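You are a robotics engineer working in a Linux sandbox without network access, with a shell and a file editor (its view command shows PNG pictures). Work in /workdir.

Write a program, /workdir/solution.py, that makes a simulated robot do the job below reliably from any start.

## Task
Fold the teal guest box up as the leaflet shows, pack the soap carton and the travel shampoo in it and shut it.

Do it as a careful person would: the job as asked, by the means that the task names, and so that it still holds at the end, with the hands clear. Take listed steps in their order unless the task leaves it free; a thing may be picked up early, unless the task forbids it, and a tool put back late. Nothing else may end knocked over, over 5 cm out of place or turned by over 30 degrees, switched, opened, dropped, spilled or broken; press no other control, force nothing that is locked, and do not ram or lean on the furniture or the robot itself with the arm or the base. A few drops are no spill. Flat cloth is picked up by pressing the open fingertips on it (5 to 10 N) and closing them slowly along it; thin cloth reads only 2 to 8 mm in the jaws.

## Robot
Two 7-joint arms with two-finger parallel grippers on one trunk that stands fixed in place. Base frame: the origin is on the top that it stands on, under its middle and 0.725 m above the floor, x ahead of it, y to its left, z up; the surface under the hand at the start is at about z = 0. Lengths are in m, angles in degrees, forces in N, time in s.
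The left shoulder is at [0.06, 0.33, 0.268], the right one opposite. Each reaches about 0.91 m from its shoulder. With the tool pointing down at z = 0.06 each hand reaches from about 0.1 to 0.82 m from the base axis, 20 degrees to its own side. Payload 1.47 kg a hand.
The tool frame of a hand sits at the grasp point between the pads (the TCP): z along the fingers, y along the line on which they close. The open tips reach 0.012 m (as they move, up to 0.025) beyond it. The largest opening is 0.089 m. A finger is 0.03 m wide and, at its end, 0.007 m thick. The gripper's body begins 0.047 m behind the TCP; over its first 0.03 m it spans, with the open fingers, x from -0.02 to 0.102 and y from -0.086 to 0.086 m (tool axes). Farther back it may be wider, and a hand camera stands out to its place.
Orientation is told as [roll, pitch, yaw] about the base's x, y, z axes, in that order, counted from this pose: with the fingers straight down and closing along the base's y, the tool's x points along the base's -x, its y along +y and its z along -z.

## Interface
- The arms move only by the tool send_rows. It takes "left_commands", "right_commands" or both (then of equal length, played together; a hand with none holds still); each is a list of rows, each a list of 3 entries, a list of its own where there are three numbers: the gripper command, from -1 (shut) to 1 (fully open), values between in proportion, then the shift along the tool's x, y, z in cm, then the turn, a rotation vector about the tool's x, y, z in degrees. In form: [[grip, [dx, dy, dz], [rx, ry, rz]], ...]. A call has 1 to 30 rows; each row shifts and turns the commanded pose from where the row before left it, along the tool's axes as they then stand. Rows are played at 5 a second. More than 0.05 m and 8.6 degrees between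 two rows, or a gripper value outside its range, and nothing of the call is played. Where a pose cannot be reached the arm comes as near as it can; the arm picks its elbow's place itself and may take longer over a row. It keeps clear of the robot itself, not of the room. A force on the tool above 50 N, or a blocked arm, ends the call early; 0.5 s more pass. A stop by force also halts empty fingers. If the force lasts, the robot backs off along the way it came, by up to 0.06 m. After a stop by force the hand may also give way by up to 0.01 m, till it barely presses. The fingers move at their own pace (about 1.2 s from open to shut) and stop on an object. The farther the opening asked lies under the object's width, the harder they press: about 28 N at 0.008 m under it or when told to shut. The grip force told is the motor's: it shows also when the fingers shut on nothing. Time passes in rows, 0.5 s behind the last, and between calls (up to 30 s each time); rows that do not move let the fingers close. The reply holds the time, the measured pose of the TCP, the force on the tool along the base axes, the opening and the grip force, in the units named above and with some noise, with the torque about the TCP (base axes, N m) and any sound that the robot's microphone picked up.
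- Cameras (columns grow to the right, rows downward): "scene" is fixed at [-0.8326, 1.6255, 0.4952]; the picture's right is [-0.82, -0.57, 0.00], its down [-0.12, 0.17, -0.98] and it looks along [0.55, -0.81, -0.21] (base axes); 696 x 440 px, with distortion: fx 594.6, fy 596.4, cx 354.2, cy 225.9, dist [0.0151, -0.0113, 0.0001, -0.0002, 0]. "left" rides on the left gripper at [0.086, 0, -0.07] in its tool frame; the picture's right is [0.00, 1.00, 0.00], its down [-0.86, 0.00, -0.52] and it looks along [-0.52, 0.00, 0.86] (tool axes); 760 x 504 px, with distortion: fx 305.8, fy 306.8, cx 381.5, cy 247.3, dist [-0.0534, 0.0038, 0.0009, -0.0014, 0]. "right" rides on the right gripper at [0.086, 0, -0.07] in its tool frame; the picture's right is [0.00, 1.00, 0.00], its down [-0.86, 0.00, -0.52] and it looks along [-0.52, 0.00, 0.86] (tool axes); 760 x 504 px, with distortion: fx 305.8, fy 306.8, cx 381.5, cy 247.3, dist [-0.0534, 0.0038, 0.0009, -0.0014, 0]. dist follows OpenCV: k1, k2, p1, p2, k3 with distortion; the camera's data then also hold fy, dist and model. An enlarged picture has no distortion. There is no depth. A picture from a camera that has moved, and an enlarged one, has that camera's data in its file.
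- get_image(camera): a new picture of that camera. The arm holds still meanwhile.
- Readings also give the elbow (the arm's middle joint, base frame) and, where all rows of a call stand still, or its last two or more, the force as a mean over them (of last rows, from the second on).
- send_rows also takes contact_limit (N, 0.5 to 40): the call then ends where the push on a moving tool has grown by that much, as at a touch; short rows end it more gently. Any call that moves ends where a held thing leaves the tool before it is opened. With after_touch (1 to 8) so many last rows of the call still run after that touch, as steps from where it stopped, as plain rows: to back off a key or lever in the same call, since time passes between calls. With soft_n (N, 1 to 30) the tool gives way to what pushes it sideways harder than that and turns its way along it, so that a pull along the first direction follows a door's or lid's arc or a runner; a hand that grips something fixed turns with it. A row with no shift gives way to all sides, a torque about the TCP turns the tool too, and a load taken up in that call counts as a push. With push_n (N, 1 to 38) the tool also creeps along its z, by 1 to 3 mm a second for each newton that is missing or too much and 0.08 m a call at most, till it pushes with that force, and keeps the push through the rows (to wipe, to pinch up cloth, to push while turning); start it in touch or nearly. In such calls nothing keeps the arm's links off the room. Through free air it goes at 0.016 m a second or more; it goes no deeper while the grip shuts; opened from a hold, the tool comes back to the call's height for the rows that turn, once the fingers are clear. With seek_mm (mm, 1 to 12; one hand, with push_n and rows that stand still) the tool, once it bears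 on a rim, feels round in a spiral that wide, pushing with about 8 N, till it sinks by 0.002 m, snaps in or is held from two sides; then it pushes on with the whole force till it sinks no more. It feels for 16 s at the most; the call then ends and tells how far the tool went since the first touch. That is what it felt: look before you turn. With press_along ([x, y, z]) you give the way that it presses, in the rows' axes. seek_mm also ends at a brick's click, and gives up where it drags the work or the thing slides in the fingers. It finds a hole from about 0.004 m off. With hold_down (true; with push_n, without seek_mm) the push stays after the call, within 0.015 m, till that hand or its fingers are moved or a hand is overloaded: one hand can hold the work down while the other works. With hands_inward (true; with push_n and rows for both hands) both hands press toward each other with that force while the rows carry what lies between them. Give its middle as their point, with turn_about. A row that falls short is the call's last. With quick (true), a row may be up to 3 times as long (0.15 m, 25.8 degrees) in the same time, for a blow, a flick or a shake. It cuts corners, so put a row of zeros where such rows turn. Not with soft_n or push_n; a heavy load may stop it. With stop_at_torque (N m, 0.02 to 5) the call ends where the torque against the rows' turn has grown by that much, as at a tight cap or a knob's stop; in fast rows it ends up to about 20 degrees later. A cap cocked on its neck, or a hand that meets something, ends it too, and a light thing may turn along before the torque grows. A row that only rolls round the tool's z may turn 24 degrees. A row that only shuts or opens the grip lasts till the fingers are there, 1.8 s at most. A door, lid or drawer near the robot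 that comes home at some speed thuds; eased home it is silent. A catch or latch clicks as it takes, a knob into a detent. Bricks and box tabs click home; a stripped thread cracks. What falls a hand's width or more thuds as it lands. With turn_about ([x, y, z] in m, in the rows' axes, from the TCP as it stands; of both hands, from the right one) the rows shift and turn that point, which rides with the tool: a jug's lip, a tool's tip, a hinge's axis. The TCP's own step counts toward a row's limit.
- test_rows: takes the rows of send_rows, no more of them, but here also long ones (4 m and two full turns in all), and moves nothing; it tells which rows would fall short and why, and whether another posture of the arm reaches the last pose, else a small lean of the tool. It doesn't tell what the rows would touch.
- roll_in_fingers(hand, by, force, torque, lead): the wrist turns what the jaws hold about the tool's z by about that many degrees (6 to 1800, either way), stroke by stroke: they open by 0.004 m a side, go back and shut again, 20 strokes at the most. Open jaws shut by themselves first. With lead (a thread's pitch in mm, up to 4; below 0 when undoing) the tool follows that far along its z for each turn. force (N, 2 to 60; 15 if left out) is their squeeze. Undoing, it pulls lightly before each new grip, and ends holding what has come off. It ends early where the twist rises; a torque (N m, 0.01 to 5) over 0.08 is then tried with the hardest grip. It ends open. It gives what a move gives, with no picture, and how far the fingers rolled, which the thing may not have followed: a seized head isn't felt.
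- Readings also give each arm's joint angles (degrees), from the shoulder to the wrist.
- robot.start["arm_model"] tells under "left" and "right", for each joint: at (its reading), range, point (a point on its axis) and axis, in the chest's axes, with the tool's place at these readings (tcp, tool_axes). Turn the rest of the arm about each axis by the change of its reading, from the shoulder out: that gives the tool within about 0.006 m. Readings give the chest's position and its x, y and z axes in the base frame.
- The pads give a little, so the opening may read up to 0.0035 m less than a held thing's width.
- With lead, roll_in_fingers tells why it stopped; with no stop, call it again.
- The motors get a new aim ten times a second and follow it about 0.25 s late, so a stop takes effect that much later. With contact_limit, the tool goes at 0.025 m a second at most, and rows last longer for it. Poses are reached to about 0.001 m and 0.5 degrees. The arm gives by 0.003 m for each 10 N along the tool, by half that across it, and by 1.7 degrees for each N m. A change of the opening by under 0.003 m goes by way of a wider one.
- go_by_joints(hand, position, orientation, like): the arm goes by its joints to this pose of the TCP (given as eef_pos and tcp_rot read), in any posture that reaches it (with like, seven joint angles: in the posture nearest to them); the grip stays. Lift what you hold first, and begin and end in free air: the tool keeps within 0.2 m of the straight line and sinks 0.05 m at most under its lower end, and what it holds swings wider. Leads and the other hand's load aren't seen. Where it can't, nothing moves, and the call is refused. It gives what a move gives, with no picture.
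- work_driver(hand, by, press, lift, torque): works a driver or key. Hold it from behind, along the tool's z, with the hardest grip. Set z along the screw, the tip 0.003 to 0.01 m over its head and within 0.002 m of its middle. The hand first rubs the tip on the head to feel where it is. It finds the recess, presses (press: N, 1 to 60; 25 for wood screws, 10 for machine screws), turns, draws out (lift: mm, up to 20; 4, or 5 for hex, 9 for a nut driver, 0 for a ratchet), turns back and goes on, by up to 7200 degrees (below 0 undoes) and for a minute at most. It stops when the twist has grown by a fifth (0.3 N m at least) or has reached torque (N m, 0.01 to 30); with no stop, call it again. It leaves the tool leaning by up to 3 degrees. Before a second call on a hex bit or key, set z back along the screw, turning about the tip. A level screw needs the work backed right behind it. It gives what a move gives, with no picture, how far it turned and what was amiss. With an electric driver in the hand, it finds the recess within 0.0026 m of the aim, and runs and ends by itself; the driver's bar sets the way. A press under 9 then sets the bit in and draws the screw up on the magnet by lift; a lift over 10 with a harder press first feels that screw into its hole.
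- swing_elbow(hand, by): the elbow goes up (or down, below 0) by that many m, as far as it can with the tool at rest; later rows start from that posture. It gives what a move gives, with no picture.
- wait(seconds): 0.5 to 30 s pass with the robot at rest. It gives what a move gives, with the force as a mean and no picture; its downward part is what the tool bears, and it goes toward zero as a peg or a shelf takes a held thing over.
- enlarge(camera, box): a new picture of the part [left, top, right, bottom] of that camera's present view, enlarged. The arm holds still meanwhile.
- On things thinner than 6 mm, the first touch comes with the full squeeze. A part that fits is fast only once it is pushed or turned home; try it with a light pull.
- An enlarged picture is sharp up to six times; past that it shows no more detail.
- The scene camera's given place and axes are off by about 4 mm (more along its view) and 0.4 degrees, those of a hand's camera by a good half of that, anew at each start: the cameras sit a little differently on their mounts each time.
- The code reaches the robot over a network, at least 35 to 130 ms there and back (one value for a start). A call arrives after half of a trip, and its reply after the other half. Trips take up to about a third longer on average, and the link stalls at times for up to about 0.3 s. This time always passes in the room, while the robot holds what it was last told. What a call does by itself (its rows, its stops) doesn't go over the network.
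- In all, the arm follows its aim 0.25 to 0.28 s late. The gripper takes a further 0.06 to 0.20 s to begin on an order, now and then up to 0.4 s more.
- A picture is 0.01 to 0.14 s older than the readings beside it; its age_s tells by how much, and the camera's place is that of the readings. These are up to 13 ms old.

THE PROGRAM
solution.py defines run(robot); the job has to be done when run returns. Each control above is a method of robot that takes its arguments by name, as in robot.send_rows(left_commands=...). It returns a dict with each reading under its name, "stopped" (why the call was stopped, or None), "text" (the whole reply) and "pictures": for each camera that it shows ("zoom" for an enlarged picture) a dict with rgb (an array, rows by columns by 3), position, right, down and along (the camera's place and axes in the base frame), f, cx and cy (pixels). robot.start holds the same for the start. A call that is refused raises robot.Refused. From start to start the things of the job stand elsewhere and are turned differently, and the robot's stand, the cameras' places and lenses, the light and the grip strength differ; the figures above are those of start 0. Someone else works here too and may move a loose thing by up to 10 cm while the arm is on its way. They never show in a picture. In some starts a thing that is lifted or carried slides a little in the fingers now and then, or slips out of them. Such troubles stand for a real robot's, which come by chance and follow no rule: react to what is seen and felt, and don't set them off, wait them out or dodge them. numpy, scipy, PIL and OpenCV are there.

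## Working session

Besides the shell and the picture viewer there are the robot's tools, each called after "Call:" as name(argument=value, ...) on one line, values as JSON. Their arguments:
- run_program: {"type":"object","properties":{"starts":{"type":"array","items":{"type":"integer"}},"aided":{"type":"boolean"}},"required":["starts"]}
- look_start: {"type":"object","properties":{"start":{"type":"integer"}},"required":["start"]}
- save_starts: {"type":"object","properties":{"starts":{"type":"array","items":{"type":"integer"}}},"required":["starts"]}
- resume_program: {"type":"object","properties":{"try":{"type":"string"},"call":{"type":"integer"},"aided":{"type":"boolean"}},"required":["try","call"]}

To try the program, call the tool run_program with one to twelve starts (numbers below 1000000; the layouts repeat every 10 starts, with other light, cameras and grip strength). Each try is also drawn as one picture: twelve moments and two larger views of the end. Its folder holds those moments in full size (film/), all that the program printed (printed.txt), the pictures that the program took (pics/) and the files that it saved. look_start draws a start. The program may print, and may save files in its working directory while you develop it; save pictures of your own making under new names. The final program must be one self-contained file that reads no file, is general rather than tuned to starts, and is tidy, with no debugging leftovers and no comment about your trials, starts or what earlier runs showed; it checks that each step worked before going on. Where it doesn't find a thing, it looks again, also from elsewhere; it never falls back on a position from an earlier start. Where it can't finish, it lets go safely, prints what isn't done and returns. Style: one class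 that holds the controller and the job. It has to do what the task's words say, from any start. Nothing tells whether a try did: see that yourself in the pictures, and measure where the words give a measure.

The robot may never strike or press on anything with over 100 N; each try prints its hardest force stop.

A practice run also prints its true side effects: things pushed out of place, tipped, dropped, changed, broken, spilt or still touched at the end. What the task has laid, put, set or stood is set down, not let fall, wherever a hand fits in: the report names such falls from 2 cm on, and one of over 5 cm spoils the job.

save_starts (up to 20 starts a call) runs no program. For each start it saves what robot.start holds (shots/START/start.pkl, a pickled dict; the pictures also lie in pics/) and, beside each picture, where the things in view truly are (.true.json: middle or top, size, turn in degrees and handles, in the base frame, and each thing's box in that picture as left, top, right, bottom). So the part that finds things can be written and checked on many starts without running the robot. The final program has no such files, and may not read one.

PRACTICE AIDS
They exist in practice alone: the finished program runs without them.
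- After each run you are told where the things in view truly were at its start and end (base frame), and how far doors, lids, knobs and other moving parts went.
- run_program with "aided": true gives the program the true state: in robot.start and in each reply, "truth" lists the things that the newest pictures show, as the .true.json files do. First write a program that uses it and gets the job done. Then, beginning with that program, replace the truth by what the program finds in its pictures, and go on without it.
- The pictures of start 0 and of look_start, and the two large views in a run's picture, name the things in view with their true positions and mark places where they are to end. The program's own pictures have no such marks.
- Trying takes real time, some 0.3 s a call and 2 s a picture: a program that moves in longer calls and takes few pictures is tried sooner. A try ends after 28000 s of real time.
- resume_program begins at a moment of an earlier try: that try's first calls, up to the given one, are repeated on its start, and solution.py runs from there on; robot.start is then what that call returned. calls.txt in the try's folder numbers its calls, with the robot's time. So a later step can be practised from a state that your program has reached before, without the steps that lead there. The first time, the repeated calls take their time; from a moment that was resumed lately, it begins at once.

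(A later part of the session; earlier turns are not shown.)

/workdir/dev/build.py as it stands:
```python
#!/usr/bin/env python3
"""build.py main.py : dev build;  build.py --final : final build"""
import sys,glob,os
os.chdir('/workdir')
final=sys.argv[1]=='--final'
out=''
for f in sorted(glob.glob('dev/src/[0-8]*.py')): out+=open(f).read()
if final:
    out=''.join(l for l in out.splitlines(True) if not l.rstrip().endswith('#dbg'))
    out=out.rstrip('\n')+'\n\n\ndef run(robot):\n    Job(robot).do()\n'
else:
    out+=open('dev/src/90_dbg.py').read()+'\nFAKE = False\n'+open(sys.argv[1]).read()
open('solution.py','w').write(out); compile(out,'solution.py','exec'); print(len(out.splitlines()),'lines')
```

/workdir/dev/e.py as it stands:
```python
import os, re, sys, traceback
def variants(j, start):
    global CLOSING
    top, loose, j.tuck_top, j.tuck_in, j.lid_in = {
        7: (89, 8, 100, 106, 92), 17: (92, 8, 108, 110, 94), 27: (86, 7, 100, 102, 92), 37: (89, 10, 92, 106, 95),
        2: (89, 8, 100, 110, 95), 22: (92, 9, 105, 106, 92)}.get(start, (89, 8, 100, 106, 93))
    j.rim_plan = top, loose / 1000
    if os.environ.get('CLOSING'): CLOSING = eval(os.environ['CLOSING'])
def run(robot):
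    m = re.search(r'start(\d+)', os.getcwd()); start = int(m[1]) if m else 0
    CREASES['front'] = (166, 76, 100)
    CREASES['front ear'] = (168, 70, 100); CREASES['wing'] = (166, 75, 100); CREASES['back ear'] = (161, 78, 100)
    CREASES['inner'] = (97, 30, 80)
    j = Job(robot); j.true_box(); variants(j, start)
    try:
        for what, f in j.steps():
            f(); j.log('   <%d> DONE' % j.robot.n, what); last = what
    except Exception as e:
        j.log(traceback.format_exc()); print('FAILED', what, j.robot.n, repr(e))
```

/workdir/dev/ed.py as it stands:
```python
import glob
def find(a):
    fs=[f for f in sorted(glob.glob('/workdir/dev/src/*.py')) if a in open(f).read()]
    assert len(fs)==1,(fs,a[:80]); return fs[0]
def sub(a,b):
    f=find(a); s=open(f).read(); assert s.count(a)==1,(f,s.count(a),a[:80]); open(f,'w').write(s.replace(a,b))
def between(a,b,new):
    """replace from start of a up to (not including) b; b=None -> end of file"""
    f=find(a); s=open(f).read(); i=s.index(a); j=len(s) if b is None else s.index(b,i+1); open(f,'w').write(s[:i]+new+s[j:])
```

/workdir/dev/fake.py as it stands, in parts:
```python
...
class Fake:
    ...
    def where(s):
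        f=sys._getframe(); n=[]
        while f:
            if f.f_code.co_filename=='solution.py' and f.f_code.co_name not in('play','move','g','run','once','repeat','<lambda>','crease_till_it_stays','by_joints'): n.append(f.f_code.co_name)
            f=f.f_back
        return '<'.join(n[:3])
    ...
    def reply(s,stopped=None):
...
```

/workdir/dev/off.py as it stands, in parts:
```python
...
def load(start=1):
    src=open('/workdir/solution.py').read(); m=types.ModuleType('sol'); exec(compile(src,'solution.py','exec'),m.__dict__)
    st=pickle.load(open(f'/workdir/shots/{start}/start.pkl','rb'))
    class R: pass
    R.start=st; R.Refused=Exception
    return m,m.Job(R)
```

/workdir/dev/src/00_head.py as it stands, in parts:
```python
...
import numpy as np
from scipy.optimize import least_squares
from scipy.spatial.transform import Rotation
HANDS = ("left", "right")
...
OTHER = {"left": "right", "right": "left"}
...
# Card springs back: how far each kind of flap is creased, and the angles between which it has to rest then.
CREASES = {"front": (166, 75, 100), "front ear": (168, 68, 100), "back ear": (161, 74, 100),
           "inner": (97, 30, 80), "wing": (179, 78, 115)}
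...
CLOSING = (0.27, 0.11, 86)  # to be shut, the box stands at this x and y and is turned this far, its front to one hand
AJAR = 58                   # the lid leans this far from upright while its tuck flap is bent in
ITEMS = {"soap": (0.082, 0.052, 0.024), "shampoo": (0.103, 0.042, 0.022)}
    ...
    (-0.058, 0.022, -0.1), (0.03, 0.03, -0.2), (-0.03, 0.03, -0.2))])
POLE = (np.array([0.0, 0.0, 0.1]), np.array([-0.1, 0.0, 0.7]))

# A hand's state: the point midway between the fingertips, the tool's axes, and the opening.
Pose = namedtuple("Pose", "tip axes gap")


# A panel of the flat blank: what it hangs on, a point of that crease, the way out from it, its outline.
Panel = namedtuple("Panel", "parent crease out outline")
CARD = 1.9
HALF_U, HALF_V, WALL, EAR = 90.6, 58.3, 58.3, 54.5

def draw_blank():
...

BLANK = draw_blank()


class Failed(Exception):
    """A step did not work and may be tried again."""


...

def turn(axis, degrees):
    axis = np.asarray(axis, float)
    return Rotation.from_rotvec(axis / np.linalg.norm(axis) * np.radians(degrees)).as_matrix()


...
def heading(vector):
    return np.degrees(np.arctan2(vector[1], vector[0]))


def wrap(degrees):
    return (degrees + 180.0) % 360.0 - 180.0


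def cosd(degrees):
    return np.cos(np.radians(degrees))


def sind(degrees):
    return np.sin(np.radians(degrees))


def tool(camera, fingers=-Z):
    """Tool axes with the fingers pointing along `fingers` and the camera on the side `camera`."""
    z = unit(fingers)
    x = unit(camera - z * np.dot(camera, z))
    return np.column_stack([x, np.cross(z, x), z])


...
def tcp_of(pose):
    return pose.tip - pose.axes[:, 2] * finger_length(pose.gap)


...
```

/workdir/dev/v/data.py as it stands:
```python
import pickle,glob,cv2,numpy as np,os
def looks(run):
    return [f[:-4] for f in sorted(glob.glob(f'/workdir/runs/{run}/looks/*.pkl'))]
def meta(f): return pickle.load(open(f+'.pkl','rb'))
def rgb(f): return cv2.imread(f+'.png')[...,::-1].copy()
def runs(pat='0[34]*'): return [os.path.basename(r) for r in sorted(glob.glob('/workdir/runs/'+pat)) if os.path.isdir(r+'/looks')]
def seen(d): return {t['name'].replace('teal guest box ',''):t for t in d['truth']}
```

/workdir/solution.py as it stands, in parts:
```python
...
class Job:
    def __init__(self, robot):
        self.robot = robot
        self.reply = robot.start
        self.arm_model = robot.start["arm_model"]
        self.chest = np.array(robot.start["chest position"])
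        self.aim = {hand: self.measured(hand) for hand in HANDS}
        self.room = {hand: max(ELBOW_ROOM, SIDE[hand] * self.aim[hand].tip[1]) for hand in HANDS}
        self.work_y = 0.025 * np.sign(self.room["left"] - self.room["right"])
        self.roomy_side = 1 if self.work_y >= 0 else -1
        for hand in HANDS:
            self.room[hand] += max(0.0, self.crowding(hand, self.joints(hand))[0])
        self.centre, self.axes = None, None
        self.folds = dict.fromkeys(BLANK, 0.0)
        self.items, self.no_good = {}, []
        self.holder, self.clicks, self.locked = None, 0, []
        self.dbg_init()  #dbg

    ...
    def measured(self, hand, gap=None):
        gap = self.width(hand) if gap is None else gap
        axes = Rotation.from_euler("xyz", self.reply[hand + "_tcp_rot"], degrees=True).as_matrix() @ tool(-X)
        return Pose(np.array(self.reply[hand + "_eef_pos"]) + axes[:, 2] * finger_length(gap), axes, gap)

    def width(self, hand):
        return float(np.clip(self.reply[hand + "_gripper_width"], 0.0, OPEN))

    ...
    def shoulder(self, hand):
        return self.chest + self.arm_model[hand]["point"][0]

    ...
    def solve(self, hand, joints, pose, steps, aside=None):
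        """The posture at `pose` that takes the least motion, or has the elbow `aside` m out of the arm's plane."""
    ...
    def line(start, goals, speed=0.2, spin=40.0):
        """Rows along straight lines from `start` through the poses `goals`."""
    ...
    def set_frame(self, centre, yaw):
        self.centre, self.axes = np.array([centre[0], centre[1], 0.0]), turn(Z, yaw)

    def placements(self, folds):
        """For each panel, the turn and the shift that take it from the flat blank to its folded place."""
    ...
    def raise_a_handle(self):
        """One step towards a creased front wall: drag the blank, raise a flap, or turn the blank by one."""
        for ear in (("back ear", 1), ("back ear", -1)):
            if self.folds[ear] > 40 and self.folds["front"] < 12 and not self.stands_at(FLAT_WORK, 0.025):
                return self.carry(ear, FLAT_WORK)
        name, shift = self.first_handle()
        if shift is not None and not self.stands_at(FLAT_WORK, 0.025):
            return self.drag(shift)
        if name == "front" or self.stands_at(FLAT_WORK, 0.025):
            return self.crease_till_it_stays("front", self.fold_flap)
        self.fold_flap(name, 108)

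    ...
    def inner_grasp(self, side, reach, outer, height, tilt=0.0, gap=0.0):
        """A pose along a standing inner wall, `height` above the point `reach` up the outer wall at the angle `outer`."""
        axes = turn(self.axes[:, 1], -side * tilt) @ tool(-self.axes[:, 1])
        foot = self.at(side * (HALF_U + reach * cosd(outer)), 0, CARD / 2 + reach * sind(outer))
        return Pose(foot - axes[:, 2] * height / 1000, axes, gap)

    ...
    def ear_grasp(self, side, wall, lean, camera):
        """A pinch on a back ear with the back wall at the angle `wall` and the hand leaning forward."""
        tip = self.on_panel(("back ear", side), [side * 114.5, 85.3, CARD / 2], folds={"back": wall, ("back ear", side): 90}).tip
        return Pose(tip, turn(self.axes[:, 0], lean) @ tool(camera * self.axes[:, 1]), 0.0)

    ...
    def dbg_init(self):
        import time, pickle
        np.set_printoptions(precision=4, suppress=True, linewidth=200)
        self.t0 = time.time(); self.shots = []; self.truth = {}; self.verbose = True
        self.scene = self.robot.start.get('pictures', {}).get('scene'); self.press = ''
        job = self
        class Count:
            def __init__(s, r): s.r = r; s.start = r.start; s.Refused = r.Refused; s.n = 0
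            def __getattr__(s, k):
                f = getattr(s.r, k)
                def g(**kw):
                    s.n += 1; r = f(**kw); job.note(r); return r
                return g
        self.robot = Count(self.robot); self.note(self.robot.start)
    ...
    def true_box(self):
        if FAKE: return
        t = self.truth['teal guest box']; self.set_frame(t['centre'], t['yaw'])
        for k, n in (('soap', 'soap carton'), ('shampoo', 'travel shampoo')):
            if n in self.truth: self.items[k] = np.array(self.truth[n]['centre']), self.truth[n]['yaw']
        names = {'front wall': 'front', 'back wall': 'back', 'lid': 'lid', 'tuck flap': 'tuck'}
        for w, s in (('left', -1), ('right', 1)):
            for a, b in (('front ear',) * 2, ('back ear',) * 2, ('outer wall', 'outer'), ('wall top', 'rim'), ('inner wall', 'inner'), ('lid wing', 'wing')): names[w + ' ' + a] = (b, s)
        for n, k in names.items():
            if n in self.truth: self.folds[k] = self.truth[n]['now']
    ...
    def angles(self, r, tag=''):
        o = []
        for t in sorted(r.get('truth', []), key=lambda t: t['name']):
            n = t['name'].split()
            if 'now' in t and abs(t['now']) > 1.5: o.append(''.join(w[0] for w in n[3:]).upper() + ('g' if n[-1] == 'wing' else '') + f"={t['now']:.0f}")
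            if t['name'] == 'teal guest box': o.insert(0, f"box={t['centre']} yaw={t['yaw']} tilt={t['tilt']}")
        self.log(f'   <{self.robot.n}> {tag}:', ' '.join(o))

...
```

```bash
cd /workdir/dev; python3 - <<'EOF'
from ed import *
sub('''BLANK = draw_blank()
''','''def map_blank():
    """A picture of the flat blank, two pixels to the mm, that holds each panel's number."""
    numbers = np.full((1200, 1200), -1, np.int16)
    for number, outline in OUTLINES:
        corners = np.round(16 * (2 * outline[:, :2] + 599.5)).astype(np.int32)
        cv2.fillPoly(numbers, [corners], -1 if np.ptp(outline[:, 1]) < 30 else number, shift=4)
    return numbers


def panel_at(points):
    column, row = np.clip(np.nan_to_num(2 * points[:, :2]) + 600, 0, 1199).astype(int).T
    return BLANK_MAP[row, column]


def trace_blank():
    """Points along all outlines: the outline's and the panel's number, the way out, and whether it is a cut edge."""
    rows = []
    for index, (number, outline) in enumerate(OUTLINES):
        for start, end in zip(outline, np.roll(outline, -1, axis=0)):
            count = int(np.ceil(np.linalg.norm(end - start) / 7))
            rows += [np.r_[index, number, start + (end - start) * share, np.cross(end - start, Z)]
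                     for share in (np.arange(count) + 0.5) / max(count, 1)]
    rows = np.array(rows)
    outlines, panels, points, outs = rows[:, 0].astype(int), rows[:, 1].astype(int), rows[:, 2:5], rows[:, 5:]
    outs /= np.linalg.norm(outs, axis=1)[:, None]
    outs[panel_at(points + 1.5 * outs) == panels] *= -1
    beyond = panel_at(points + 1.5 * outs)
    parents = np.array([NAMES.index(panel.parent or name) for name, panel in BLANK.items()])
    return Edges(outlines, panels, points, outs, (beyond < 0) | ((parents[beyond] != panels) & (parents[panels] != beyond)))


def hangs_on(name, other):
    return name is not None and (name == other or hangs_on(BLANK[name].parent, other))


BLANK = draw_blank()
NAMES = list(BLANK)
HANGS_ON = np.array([[hangs_on(name, other) for other in NAMES] for name in NAMES])
SLOT = np.array([(84.5, 20, CARD / 2), (88.3, 20, CARD / 2), (88.3, 44, CARD / 2), (84.5, 44, CARD / 2)])
OUTLINES = (list(enumerate(panel.outline for panel in BLANK.values()))
            + [(0, SLOT * [u, v, 1]) for u in (1, -1) for v in (1, -1)])
BLANK_MAP = map_blank()
EDGES = trace_blank()
''')
sub('''CARD = 1.9
''','''Edges = namedtuple("Edges", "outline panel point out cut")
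CARD = 1.9
''')
sub('''Pose = namedtuple("Pose", "tip axes gap")
''','''Pose = namedtuple("Pose", "tip axes gap")
# A hand camera's view: its place, axes and lens, and maps of what is hidden, of teal's edges and of each colour.
View = namedtuple("View", "hand place axes lens hidden slopes colours")
''')
EOF
cat > src/25_see.py <<'EOF'
    # ------------------------------------------------------------------ reading pictures

    def view(self, hand):
        shot = self.robot.get_image(camera=hand)["pictures"][hand]
        lens = np.array([[shot["f"], 0, shot["cx"]], [0, shot["fy"], shot["cy"]], [0, 0, 1]])
        rgb = cv2.undistort(shot["rgb"], lens, np.array(shot["dist"])).astype(np.float32)
        some = rgb[::8, ::8].reshape(-1, 3)
        table = np.median(some[(some[:, 1] < 1.3 * some[:, 0]) & (some[:, 1] > 80)], axis=0)
        red, green, blue = cv2.split(cv2.GaussianBlur(rgb / table, (0, 0), 0.8))
        teal = (green - red) / (green + red + 0.05) * (blue < 1.45 * green + 0.02)
        shares = {"box": (teal - 0.08) / 0.14,
                  "soap": np.minimum((green - blue) / (green + blue + 0.1) - 0.045, 0.17 - 3 * teal) / 0.09,
                  "shampoo": np.minimum(-teal - 0.025, 2 * (blue - green) / (green + blue + 0.1) + 0.02) / 0.06}
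        view = View(hand, np.array(shot["position"]), np.array([shot[axis] for axis in ("right", "down", "along")]),
                    lens, None, None, None)
        dark = cv2.morphologyEx(np.uint8((green < 0.36) & (teal < 0.12)), cv2.MORPH_OPEN, np.ones((9, 9)))
        hidden = (cv2.dilate(dark, np.ones((5, 5))) | self.robot_in(view, dark.shape)) > 0
        colours = {name: np.where(hidden & (share < 0.5), 0, np.clip(2 * share - 1, -1, 1)).astype(np.float32)
                   for name, share in shares.items()}
        colours["box"][(shares["soap"] > 0.5) | (shares["shampoo"] > 0.5)] = 0
        colours["box"] = cv2.resize(colours["box"], None, fx=0.25, fy=0.25, interpolation=cv2.INTER_AREA)
        tint = cv2.GaussianBlur(green - red, (0, 0), 0.8)
        strongest = cv2.dilate(tint * (teal > 0.15), np.ones((9, 9)))
        slopes = np.dstack([cv2.Sobel(tint, -1, *order, scale=1 / 8) / np.maximum(strongest, 0.04) * (strongest > 0.02)
                            for order in ((1, 0), (0, 1))])
        return view._replace(hidden=hidden & (teal < 0.15), slopes=slopes, colours=colours)

    def robot_in(self, view, shape):
        """A mask of where the robot's own pale parts stand in a view."""
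        mask, other = np.zeros(shape, np.uint8), self.measured(OTHER[view.hand])
        mask[int(0.9 * shape[0]):] = 1
        parts = [(other.tip - other.axes[:, 2] * back, 0.05) for back in np.arange(0.11, 0.35, 0.03)]
        parts += [(other.tip + other.axes @ [x, 0, -0.11], 0.033) for x in (-0.04, 0.06, 0.09)]
        feet = [(self.shoulder(hand) * [1, 1, 0], 0.065) for hand in HANDS] + [(X * 0.005, 0.055)]
        parts += [(foot + Z * z, radius if z < 0.02 else 0.05) for foot, radius in feet for z in np.arange(0, 0.2, 0.03)]
        ring = np.array([(cosd(a), sind(a), 0) for a in range(0, 360, 30)])
        for middle, radius in parts:
            outline = middle + radius * (ring if middle[2] < 0.02 else ring @ tool(Y + 0.01 * Z, middle - view.place).T)
            pixels, depths = self.project(view, outline)
            if depths.min() > 0.01:
                cv2.fillPoly(mask, [pixels.astype(np.int32)], 1)
        return mask

    def mounted(self, view):
        """The camera's place and axes, with what is known of how it sits on its mount."""
        mount = self.mounts[view.hand]
        return view.place + mount[:3] @ view.axes, cv2.Rodrigues(mount[3:])[0].T @ view.axes

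    def project(self, view, points):
        """The pixels and the depths of points."""
        place, axes = self.mounted(view)
        seen = (points - place) @ (view.lens @ axes).T
        return seen[:, :2] / np.maximum(seen[:, 2:], 0.005), seen[:, 2]

    def rays(self, view, pixels):
        return np.c_[pixels, np.ones(len(pixels))] @ np.linalg.inv(view.lens).T @ self.mounted(view)[1]

    def agreement(self, views, name, parts):
        """How much of a thing's colour its parts cover, less what else they cover. Parts are (outline, coloured)."""
        total, breaks = 0.0, np.cumsum([len(outline) for outline, _ in parts])
        for view in views:
            colour = view.colours[name]
            scale = colour.shape[1] / view.hidden.shape[1]
            pixels = (self.project(view, np.vstack([outline for outline, _ in parts]))[0] + 0.5) * scale - 0.5
            left, top = np.clip(pixels.min(axis=0), 0, colour.shape[::-1]).astype(int)
            right, bottom = np.clip(pixels.max(axis=0) + 2, 0, colour.shape[::-1]).astype(int)
            if right <= left or bottom <= top:
                continue
            mask, corners = np.zeros((bottom - top, right - left), np.uint8), np.int32(16 * (pixels - [left, top]))
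            shapes = [(corners[end - len(outline):end], outline, coloured) for end, (outline, coloured) in zip(breaks, parts)]
            if name != "box":
                shapes.sort(key=lambda shape: -np.linalg.norm(shape[1].mean(axis=0) - view.place))
            for shape, _, coloured in shapes:
                cv2.fillPoly(mask, [shape if name == "box" else cv2.convexHull(shape)], coloured, shift=4)
            total += float(np.sum(mask * colour[top:bottom, left:right]))
        return total

    @staticmethod
    def climb(merit, starts, steps, keep=1):
        """The best place near the `keep` best of the starts, and its merit."""
        found = []
        for start in sorted(starts, key=merit)[-keep:]:
            options = {"initial_simplex": np.vstack([start, start + np.diag(steps)]), "maxfev": 70}
            found.append(minimize(lambda place: -merit(place), start, method="Nelder-Mead", options=options))
        best = min(found, key=lambda result: result.fun)
        return best.x, -best.fun

    # ------------------------------------------------------------------ finding the box

    def panel_frames(self, folds):
        """Each panel's turn and shift (mm) in the box's own axes."""
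        placed = self.placements(folds)
        return (np.array([placed[name][part] for name in NAMES]) for part in (0, 1))

    def traced(self, folds):
        """The points of all panels' outlines, in metres along the box's own axes."""
        frames, origins = self.panel_frames(folds)
        points = (np.einsum("nij,nj->ni", frames[EDGES.panel], EDGES.point) + origins[EDGES.panel]) / 1000
        return [points[EDGES.outline == number] for number in range(len(NAMES))]

    def cover(self, views, outlines, place):
        """The agreement of the box with the views when it stands at `place`: x, y and yaw."""
        frame, centre = turn(Z, place[2]), np.r_[place[:2], 0.0]
        return self.agreement(views, "box", [(outline @ frame.T + centre, 1) for outline in outlines])

    def place(self):
        return np.r_[self.centre[:2], heading(self.axes[:, 0])]

    def search_box(self, views, starts, keep):
        outlines = self.traced(self.folds)
        place = self.climb(lambda place: self.cover(views, outlines, place), starts, [0.015, 0.015, 6], keep)[0]
        self.set_frame(place, place[2])

    def search_fold(self, views, name, angles):
        """Takes the angle of a flap that agrees best with the views, and the expected one if they do not tell."""
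        merits = [self.cover(views, self.traced({**self.folds, name: angle}), self.place()) for angle in angles]
        expected = self.cover(views, self.traced(self.folds), self.place())
        if max(merits) > expected + 12:
            self.folds[name] = float(angles[np.argmax(np.array(merits) - 0.1 * np.abs(angles - self.folds[name]))])

    def first_hits(self, eye, rays, frames, origins):
        """The depth at which each ray meets the box, and the panel that it meets."""
        depths, panels = np.full(len(rays), np.inf), np.full(len(rays), -1)
        for number, (frame, origin) in enumerate(zip(frames, origins)):
            start, along = 1000 * (eye - origin) @ frame, 1000 * rays @ frame
            depth = (CARD / 2 - start[2]) / (along[:, 2] + 1e-9)
            hit = (depth > 0) & (depth < depths) & (panel_at(start + depth[:, None] * along) == number)
            depths[hit], panels[hit] = depth[hit], number
        return depths, panels

    def match_edges(self, view, reach):
        """Looks across the box's visible edges, `reach` pixels each way, for where the teal ends.

        Returns how far (pixels) that is for each point, how this changes with the box's place, its folds and
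        the camera's mount, the depths, and which points lie on the box's outline in the view.
        """
        frames, origins = self.panel_frames(self.folds)
        frames, origins = self.axes @ frames, self.centre + origins @ self.axes.T / 1000
        eye, axes = self.mounted(view)
        own = frames[EDGES.panel]
        points = np.einsum("nij,nj->ni", own, EDGES.point) / 1000 + origins[EDGES.panel]
        outs, faces, sight = np.einsum("nij,nj->ni", own, EDGES.out), own[:, :, 2], eye - points
        facing = np.sum(faces * sight, axis=1) / np.linalg.norm(sight, axis=1)
        points = points + faces * np.sign(facing)[:, None] * CARD / 2000
        pixels, depths = self.project(view, points)
        across = (self.project(view, points + 0.001 * np.cross(faces, outs))[0] - pixels)[:, ::-1] * [1, -1]
        across *= np.sign(np.sum(across * (self.project(view, points + 0.001 * outs)[0] - pixels), axis=1))[:, None]
        across /= np.linalg.norm(across, axis=1)[:, None] + 1e-9
        inside = self.first_hits(eye, self.rays(view, pixels - 3 * across), frames, origins)[1]
        behind = self.first_hits(eye, self.rays(view, pixels + 3 * across), frames, origins)[0]
        cut_shows = EDGES.cut & (np.sum(outs * sight, axis=1) > 0.4 * np.linalg.norm(sight, axis=1))
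        outermost = np.isinf(behind)
        size = np.array(view.hidden.shape[::-1])
        used = np.flatnonzero((inside == EDGES.panel) & (outermost | cut_shows & (behind > depths + 0.004))
                              & (depths > 0.03) & (abs(facing) > 0.08) & np.all((pixels > 4) & (pixels < size - 5), axis=1))
        used = used[~view.hidden[tuple(np.int32(pixels + 3 * across)[used].T[::-1])]]
        points, pixels, depths, across, outermost = (a[used] for a in (points, pixels, depths, across, outermost))
        if not len(used):
            return np.zeros(0), np.zeros((0, 9 + len(NAMES))), depths, outermost
        steps = np.arange(-reach - 1, reach + 2)
        lines = np.float32(pixels[:, None] + steps[:, None] * across[:, None])
        slopes = cv2.remap(view.slopes, lines, None, cv2.INTER_LINEAR)
        falls = -np.einsum("nsi,ni->ns", slopes, across)
        aslant = abs(np.einsum("nsi,ni->ns", slopes, across[:, ::-1] * [1, -1]))
        covered = cv2.remap(np.uint8(view.hidden), np.float32(lines + 3 * across[:, None]), None, cv2.INTER_NEAREST)
        before, peak, after = falls[:, :-2], falls[:, 1:-1], falls[:, 2:]
        merit = (peak - aslant[:, 1:-1]) * ((peak >= before) & (peak > after) & (covered[:, 1:-1] == 0))
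        best = np.arange(len(used)), np.argmax(merit * (1 - 0.5 * abs(steps[1:-1]) / reach), axis=1)
        offsets = steps[1:-1][best[1]] + ((after - before) / (4 * peak - 2 * before - 2 * after + 1e-9))[best]
        offsets[merit[best] < 0.08] = np.nan

        lens_axes = view.lens @ axes
        pull = (across @ lens_axes[:2] - np.outer(np.sum(across * pixels, axis=1), lens_axes[2])) / depths[:, None]
        pivots = np.einsum("nij,nj->ni", frames, [panel.crease for panel in BLANK.values()]) / 1000 + origins
        hinges = np.einsum("nij,nj->ni", frames, np.cross([panel.out for panel in BLANK.values()], Z))
        by_fold = np.einsum("nki,ni->nk", np.cross(hinges, points[:, None] - pivots), pull) * HANGS_ON[EDGES.panel[used]]
        changes = np.c_[pull[:, :2], np.radians(np.cross(points - self.centre, pull)[:, 2]), np.radians(by_fold),
                        -pull @ axes.T, -np.cross(points - eye, pull) @ axes.T]
        return offsets, changes, depths, outermost

    def fit_box(self, views, doubt, calibrate=False):
        """Moves the box's place and folds, within their `doubt`, onto the edges in the views.

        Returns the share of its outline that is found there, and the number of points found.
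        """
        def state():
            return np.r_[self.place(), [self.folds[name] for name in NAMES], self.mounts["left"], self.mounts["right"]]

        expected = np.r_[state()[:-12], np.zeros(12) if calibrate else state()[-12:]]
        spread = np.r_[doubt, np.tile(MOUNT_DOUBT, 2) if calibrate else np.full(12, 1e-7)]
        for reach in (14, 14, 9, 6, 4, 4):
            off = expected - state()
            off[2] = wrap(off[2])
            matrix, vector, found = np.diag(spread ** -2.0), off * spread ** -2.0, []
            for view in views:
                offsets, changes, depths, outermost = self.match_edges(view, reach)
                mount = np.zeros((len(offsets), 12))
                mount[:, 6 * HANDS.index(view.hand):][:, :6] = changes[:, -6:]
                changes, noise = np.c_[changes[:, :-6], mount], 0.5 + 0.12 / depths
                weights = np.nan_to_num(0.25 / (noise ** 2 + (offsets * 3 / reach) ** 2))
                matrix += (changes.T * weights) @ changes
                vector += changes.T @ (weights * np.nan_to_num(offsets))
                found += list((abs(offsets) < 2.5 * noise)[outermost])
            new = state() + spread * np.linalg.solve(matrix * np.outer(spread, spread), vector * spread)
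            self.set_frame(new, new[2])
            self.folds = dict(zip(NAMES, new[3:-12].tolist()))
            self.mounts = dict(zip(HANDS, new[-12:].reshape(2, 6)))
        return sum(found) / max(len(found), 1), sum(found)

EOF
python3 - <<'EOF'
from ed import *
sub("from scipy.optimize import least_squares","from scipy.optimize import minimize")
sub("POLE = (np.array","MOUNT_DOUBT = (0.0025, 0.0025, 0.004, 0.005, 0.005, 0.005)   # how far (m, radians) a hand's camera may sit askew\nPOLE = (np.array")
sub("        self.items, self.no_good = {}, []\n","        self.mounts = {hand: np.zeros(6) for hand in HANDS}\n        self.items, self.no_good = {}, []\n")
EOF
cat > v/lab.py <<'EOF'
import sys,types,time; sys.path[:0]=['/workdir/dev/v','/workdir/dev']
from data import *
from scipy.spatial.transform import Rotation as Rot
cv2.setNumThreads(1)
np.set_printoptions(precision=1,suppress=True,linewidth=220)
m=types.ModuleType('sol'); exec(compile(open('/workdir/solution.py').read(),'solution.py','exec'),m.__dict__)
NAMES={'front wall':'front','back wall':'back','lid':'lid','tuck flap':'tuck'}
for w,s in(('left',-1),('right',1)):
    for a,b in(('front ear',)*2,('back ear',)*2,('outer wall','outer'),('wall top','rim'),('inner wall','inner'),('lid wing','wing')): NAMES[w+' '+a]=(b,s)
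def short(k): return k[0].upper()+k[1] if isinstance(k,str) else ''.join(w[0] for w in k[0].split())+'+-'[k[1]<0]
class Rob:
    Refused=Exception
    def __init__(s,start): s.start=pickle.load(open(f'/workdir/shots/{start%10}/start.pkl','rb'))
    def get_image(s,camera): return {'pictures':{camera:dict(s.d['cam'],rgb=rgb(s.f))}}
def job(run):
    r=Rob(int(run.split('start')[1])); j=m.Job(r); j.robot=r; j.log=lambda *a:None; return j
def view(j,f,d=None):
    d=d or meta(f); j.robot.f,j.robot.d=f,d; j.reply=dict(j.reply)
    for h in m.HANDS:
        p=m.Pose(*d['poses'][h]); j.aim[h]=p; j.reply[h+'_eef_pos']=m.tcp_of(p); j.reply[h+'_gripper_width']=p.gap
        j.reply[h+'_tcp_rot']=Rot.from_matrix(p.axes@m.tool(-m.X).T).as_euler('xyz',degrees=True)
    return j.view(d['hand'])
def truth(d):
    K=d['known']; t=K['teal guest box']; folds=dict.fromkeys(m.BLANK,0.0); folds.update({k:K[n]['now'] for n,k in NAMES.items() if n in K})
    yaw=t['yaw']; S=seen(d)
    return np.r_[t['centre'][:2],yaw],folds,{k for n,k in NAMES.items() if n in S}
def set_truth(j,d):
    p,j.folds,_=truth(d); j.set_frame(p,p[2])
def overlay(j,f,v,zoom=2,reach=6):
    d=meta(f); c=d['cam']; im=cv2.undistort(rgb(f),v.lens,np.array(c['dist']))[...,::-1].copy()
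    im[v.hidden]=(im[v.hidden]*0.7+[60,0,40]).astype(np.uint8)
    im=cv2.resize(im,None,fx=zoom,fy=zoom,interpolation=cv2.INTER_CUBIC); got={}
    def tr(fr,ev,arg):
        if fr.f_code.co_name=='match_edges':
            def loc(fr,ev,arg):
                if ev=='return': got.update(fr.f_locals)
                return loc
            return loc
    sys.settrace(tr); off=j.match_edges(v,reach)[0]; sys.settrace(None)
    for p,a,o,s in zip(got['pixels'],got['across'],off,got['outermost']):
        q=tuple(np.int32(((p+.5)*zoom-.5)*16))
        cv2.circle(im,q,24,(0,0,255) if np.isnan(o) else (0,255,255) if s else (255,0,255),-1,cv2.LINE_AA,4)
        if not np.isnan(o): cv2.line(im,q,tuple(np.int32(((p+a*o*4+.5)*zoom-.5)*16)),(255,255,255),1,cv2.LINE_AA,4)
    cv2.putText(im,f.split('/')[-3]+' '+f[-3:]+' '+d['tag'],(5,22),0,0.7,(0,0,255),2)
    return im
def sheet(ims,c=2,out='/tmp/a.png',W=1600):
    while len(ims)%c: ims.append(0*ims[0])
    s=np.vstack([np.hstack(ims[i:i+c]) for i in range(0,len(ims),c)])
    if s.shape[1]>W: s=cv2.resize(s,None,fx=W/s.shape[1],fy=W/s.shape[1],interpolation=cv2.INTER_AREA)
    cv2.imwrite(out,s)
EOF
python3 - <<'EOF'
from ed import *
s=open('/workdir/dev/src/00_head.py').read()
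i=s.index('class Failed'); k=s.index('def turn(')
print(s[:200][-10:])
EOF
python3 build.py dev/e.py; cat > /tmp/t.py <<'EOF'
import sys; sys.path[:0]=['/workdir/dev/v']
from lab import *
r='040_start3'; j=job(r); F=[f for f in looks(r) if meta(f)['tag']=='survey']
t=time.process_time(); V=[view(j,f) for f in F]; print('view',(time.process_time()-t)/len(F))
t=time.process_time()
j.search_box(V,[np.array([x,y,a]) for x in (0.1,0.2) for y in np.arange(-.3,.31,.075) for a in range(-180,180,20)],6); print('search',time.process_time()-t,j.place()*[1000,1000,1])
t=time.process_time()
print(j.fit_box(V,np.r_[.02,.02,10,np.full(17,1e-3)],True),time.process_time()-t,j.place()*[1000,1000,1],truth(meta(F[1]))[0]*[1000,1000,1])
for h in m.HANDS: print(j.mounts[h]*1000)
sheet([overlay(j,F[i],V[i]) for i in (1,3)],1)
EOF
python3 /tmp/t.py
```

```text
ht, v towa
1614 lines
view 0.032168803999999995
search 0.69170048 [ 127.5866 -164.2848  -92.4606]
(np.float64(0.9179030662710188), np.int64(928)) 0.11390824999999993 [ 128.2464 -164.5168  -92.287 ] [ 128. -163.  -92.]
[ 0.1613  3.3286  0.038  -2.7204 -2.9361 -0.8063]
[ 1.276   0.8205 -2.6473 -1.9749 -2.3724 -0.2194]
```

View /tmp/a.png

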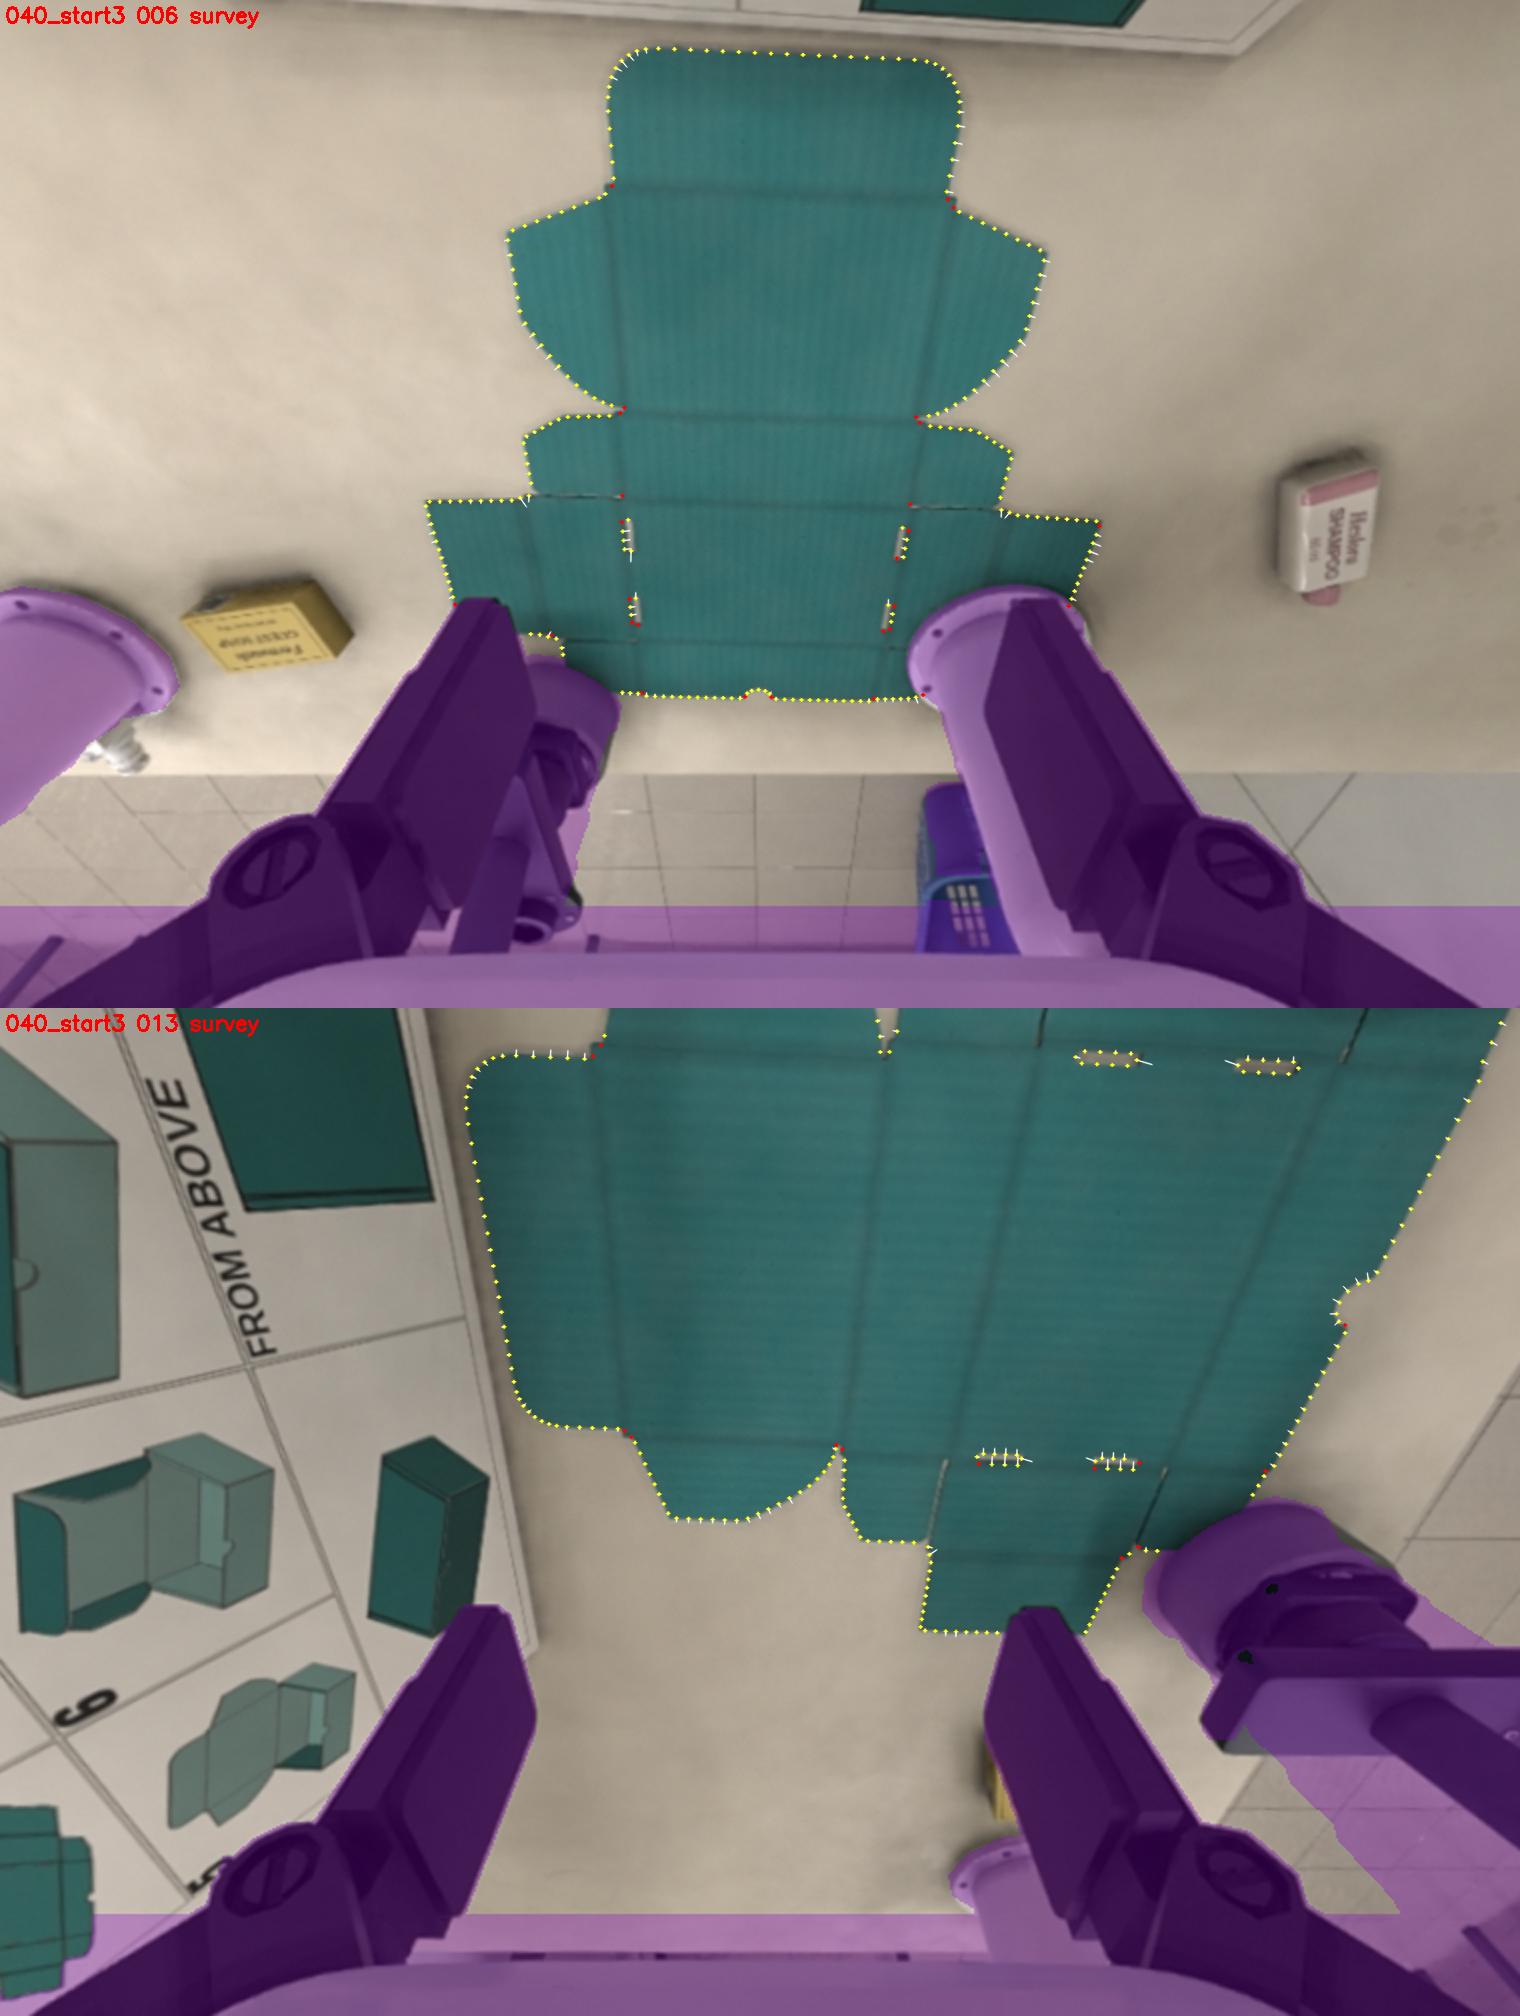

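```bash
cd /workdir/dev; cat > v/surv.py <<'EOF'
import sys; sys.path[:0]=['/workdir/dev/v']
from lab import *
from multiprocessing import Pool
def one(r):
    j=job(r); F=[f for f in looks(r) if meta(f)['tag']=='survey']
    if not F: return
    V=[view(j,f) for f in F]
    j.search_box(V,[np.array([x,y,a]) for x in (0.1,0.2) for y in np.arange(-.3,.31,.075) for a in range(-180,180,20)],6)
    q=j.fit_box(V,np.r_[.02,.02,10,np.full(17,1e-3)],True); T=truth(meta(F[-1]))[0]; e=j.place()-T; e[2]=m.wrap(e[2])
    res=[]
    for v in V:
        got={}
        def tr(fr,ev,arg):
            if fr.f_code.co_name=='match_edges':
                def loc(fr,ev,arg):
                    if ev=='return': got.update(fr.f_locals)
                    return loc
                return loc
        sys.settrace(tr); off=j.match_edges(v,5)[0]; sys.settrace(None)
        if len(off):
            u=got['used']; k=np.sum(got['pull']*got['outs'][u],1)/1000
            res+=[(a,o/kk,kk) for a,o,kk in zip(u,off,k) if not np.isnan(o)]
    return r,q,e,j.mounts,res,len(V)
if __name__=='__main__':
    seen_=set(); R=[]
    for r in runs()[::-1]:
        if r.split('_')[1] not in seen_: seen_.add(r.split('_')[1]); R.append(r)
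    out=[o for o in Pool(2).map(one,R) if o]
    for r,q,e,mo,_,n in out: print(f'{r:12s} {n} {q[0]:.2f} {q[1]:4d}',e*[1000,1000,1],mo['left']*1000,mo['right']*1000)
    E=np.array([o[2] for o in out])*[1000,1000,1]; print('mean',E.mean(0),'sd',E.std(0))
    pickle.dump({o[0].split('_')[1]:o[3] for o in out},open('/tmp/mounts.pkl','wb'))
    res=np.array(sum((o[4] for o in out),[])); res=res[res[:,2]>0.6]
    if len(sys.argv)>1:
        P=m.EDGES.point; keys={}
        for i in range(len(P)):
            keys.setdefault((round(abs(P[i,0]),1),round(P[i,1],1)),[]).append(i)
        last=None
        for k,ii in keys.items():
            x=res[np.isin(res[:,0],ii),1]
            if len(x)>8:
                o=m.EDGES.outline[ii[0]]
                if o!=last: print('\n',o,m.NAMES[m.EDGES.panel[ii[0]]],end=': '); last=o
                print(f'{k[0]:.0f},{k[1]:.0f}:{np.median(x):.1f}',end=' ')
EOF
time python3 v/surv.py 1
```

```text
040_start9   5 0.94  860 [ 1.1  0.3 -0.2] [-0.2  0.8 -2.3 -0.5  0.9 -2.2] [ 2.3  0.   4.5 -4.4  2.3 -0.5]
040_start7   4 0.90  851 [-0.5 -0.3 -0.6] [ 2.3  2.3  2.2 -0.8 -6.9  2.9] [ 1.4 -1.5 -0.4 -5.  -3.3  6.5]
040_start6   5 0.92  953 [-1.6 -0.   0.3] [ 0.6 -1.6 -7.  -0.6 -4.2  4.5] [-0.3  0.2  0.4 -3.6 -3.   8.8]
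040_start4   5 0.91  966 [-1.6 -0.2 -0.4] [ 1.3 -2.   0.7 -4.1 -3.1 -3.1] [ 2.8 -0.7 -4.4 -6.5 -1.7 -1.2]
040_start37  4 0.89  845 [-0.7 -0.  -0.3] [-1.5 -0.1  7.  -1.9  0.5 -6.1] [ 0.6 -1.5  2.1 -0.1  3.4 -3.9]
040_start3   5 0.92  928 [ 0.2 -1.5 -0.3] [ 0.2  3.3  0.  -2.7 -2.9 -0.8] [ 1.3  0.8 -2.6 -2.  -2.4 -0.2]
040_start27  4 0.90  835 [-0.9 -0.6 -0.5] [-0.3 -1.2  2.1 -4.6 -2.2  4.9] [ 1.7  1.7  2.1 -4.4 -3.6  7. ]
040_start22  5 0.93  947 [-0.5  0.1 -0. ] [ 0.2  0.7 -2.8 -0.7  0.1 -1.1] [-0.7  1.2 -2.9  0.7 -0.8  3.9]
040_start2   5 0.93  961 [-2.   0.1  0.1] [ 2.2 -1.2 -0.4  1.1 -3.6  2. ] [-0.8  0.8  1.8 -5.1  6.1 -3.6]
040_start17  4 0.89  847 [ 0.7 -0.  -0.6] [ 0.8  1.5  3.3 -0.3 -1.2 -0.1] [ 0.8  0.5  0.3 -3.8 -3.5  8.5]
040_start1   5 0.92  866 [-0.8  1.  -0.4] [ 0.5 -2.2 -2.  -0.1  1.  -1.4] [ 1.7 -1.9  2.9 -2.9 -2.1  1.6]
039_start12  5 0.93  958 [-0.4  0.7  0.2] [-0.6 -0.4 -2.7  0.2  1.2 -4.4] [ 1.8  2.1 -4.  -1.9 -0.2 -3.2]
039_start11  5 0.92  848 [-0.5  0.6 -0.4] [ 0.2  2.5  3.  -0.3 -4.   3.6] [ 1.3  1.7 -0.5 -1.5  2.6 -1.8]
037_start57  4 0.90  844 [-0.7 -0.4 -0.6] [ 0.2  1.8  3.  -1.9 -4.   7.1] [ 1.4  1.5 -2.5 -4.7 -0.2  2.6]
037_start47  4 0.89  845 [-0.1 -0.5 -0.3] [ 0.7 -1.7  0.2  2.2 -1.1 -6.5] [-2.   0.2 -1.6 -4.   0.3  3.3]
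036_start8   5 0.92  898 [-1.3  0.4 -0.2] [-0.9 -0.4 -0.4 -1.9 -0.7  1.6] [-1.5 -1.2  2.  -3.1  0.9  2. ]
036_start5   5 0.91  935 [-0.5 -1.3 -0.5] [ 1.5  2.5  2.3  0.5 -1.8  1.9] [ 1.8 -3.1 -0.7 -1.2 -1.3 -1.3]
036_start0   5 0.91  837 [-0.1 -0.8  0.4] [ 2.5 -0.4  1.7 -2.8  0.9  1.4] [ 0.2 -1.1 -1.5  0.6  0.  -0.8]
mean [-0.6 -0.1 -0.2] sd [0.8 0.6 0.3]

 1 front: 5,-108:-0.8 8,-111:-0.7 10,-115:-0.7 14,-117:-0.5 20,-117:-0.5 27,-117:-0.5 33,-117:-0.4 40,-117:-0.5 46,-117:-0.5 53,-117:-0.5 59,-117:-0.4 66,-117:-0.5 72,-117:-0.5 79,-117:-0.5 85,-117:-0.6 0,-107:-0.9 
 2 back: 85,116:-0.1 
 3 lid: 82,120:1.3 82,228:0.7 
 4 tuck: 78,234:0.3 78,241:0.2 78,248:0.3 78,254:0.3 78,261:0.3 78,266:-0.1 77,270:-0.2 75,273:-0.6 73,276:-0.6 70,279:-0.7 67,281:-0.6 64,283:-0.4 60,284:-0.3 55,284:-0.1 48,284:0.0 41,284:0.1 34,284:0.0 27,284:0.1 20,284:0.1 14,284:0.0 7,284:0.1 0,284:0.1 
 5 ('front ear', 1): 140,-63:-0.5 143,-68:-0.2 143,-75:-0.1 143,-82:-0.2 143,-88:-0.2 143,-95:-0.2 140,-100:0.4 136,-103:0.5 130,-106:0.5 126,-108:0.5 120,-111:0.4 115,-113:0.5 109,-113:0.5 103,-114:0.5 97,-114:0.6 91,-114:0.8 
 6 ('back ear', 1): 140,63:-0.2 143,68:-0.3 143,75:-0.2 143,82:-0.2 143,88:-0.2 143,95:-0.3 140,100:0.1 136,103:0.2 130,106:0.1 126,108:0.2 120,111:0.1 115,113:0.2 109,113:0.2 103,114:0.2 97,114:0.2 91,114:0.2 
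 7 ('outer', 1): 146,-60:-0.2 146,60:-0.5 91,42:0.9 91,35:0.9 91,28:0.9 91,21:1.0 91,-21:1.1 91,-28:1.0 91,-35:1.0 91,-42:1.1 
 8 ('rim', 1): 151,-58:-0.9 151,58:-1.3 
 9 ('inner', 1): 157,-56:0.2 163,-56:0.2 169,-55:0.1 176,-55:0.1 182,-54:0.1 188,-54:0.2 195,-54:0.1 201,-54:0.1 207,-53:0.3 210,-50:-0.2 210,-43:0.1 210,-36:0.8 210,-30:0.7 210,-23:0.7 210,-17:-0.3 210,-10:-0.4 210,-3:-0.4 210,3:-0.4 210,10:-0.4 210,17:-0.2 210,23:0.7 210,30:0.8 210,36:0.7 210,43:-0.0 210,50:-0.3 207,53:-0.1 201,54:-0.2 195,54:-0.1 188,54:-0.2 182,54:-0.1 176,55:-0.2 169,55:-0.2 163,56:-0.2 157,56:-0.1 
 10 ('wing', 1): 85,120:-0.3 90,121:-0.2 94,122:-0.0 99,125:0.1 103,128:0.0 108,132:0.1 112,137:0.2 116,142:0.7 120,148:0.7 124,154:0.8 127,160:0.8 130,165:0.5 132,171:0.3 132,178:0.3 132,185:0.4 132,192:0.3 132,199:0.3 132,206:0.4 129,210:0.2 123,212:0.1 116,215:0.1 110,217:0.1 104,219:0.0 98,221:0.0 92,224:-0.0 86,226:0.1 
 17 floor: 86,20:-1.7 86,44:0.3 84,41:-0.8 84,35:-0.8 84,29:-0.8 84,23:-0.7 
 18 floor: 86,-20:-1.4 86,-44:0.1 84,-41:-0.7 84,-35:-0.7 84,-29:-0.8 84,-23:-0.7 
real	0m9.442s
user	0m17.525s
sys	0m0.366s
```

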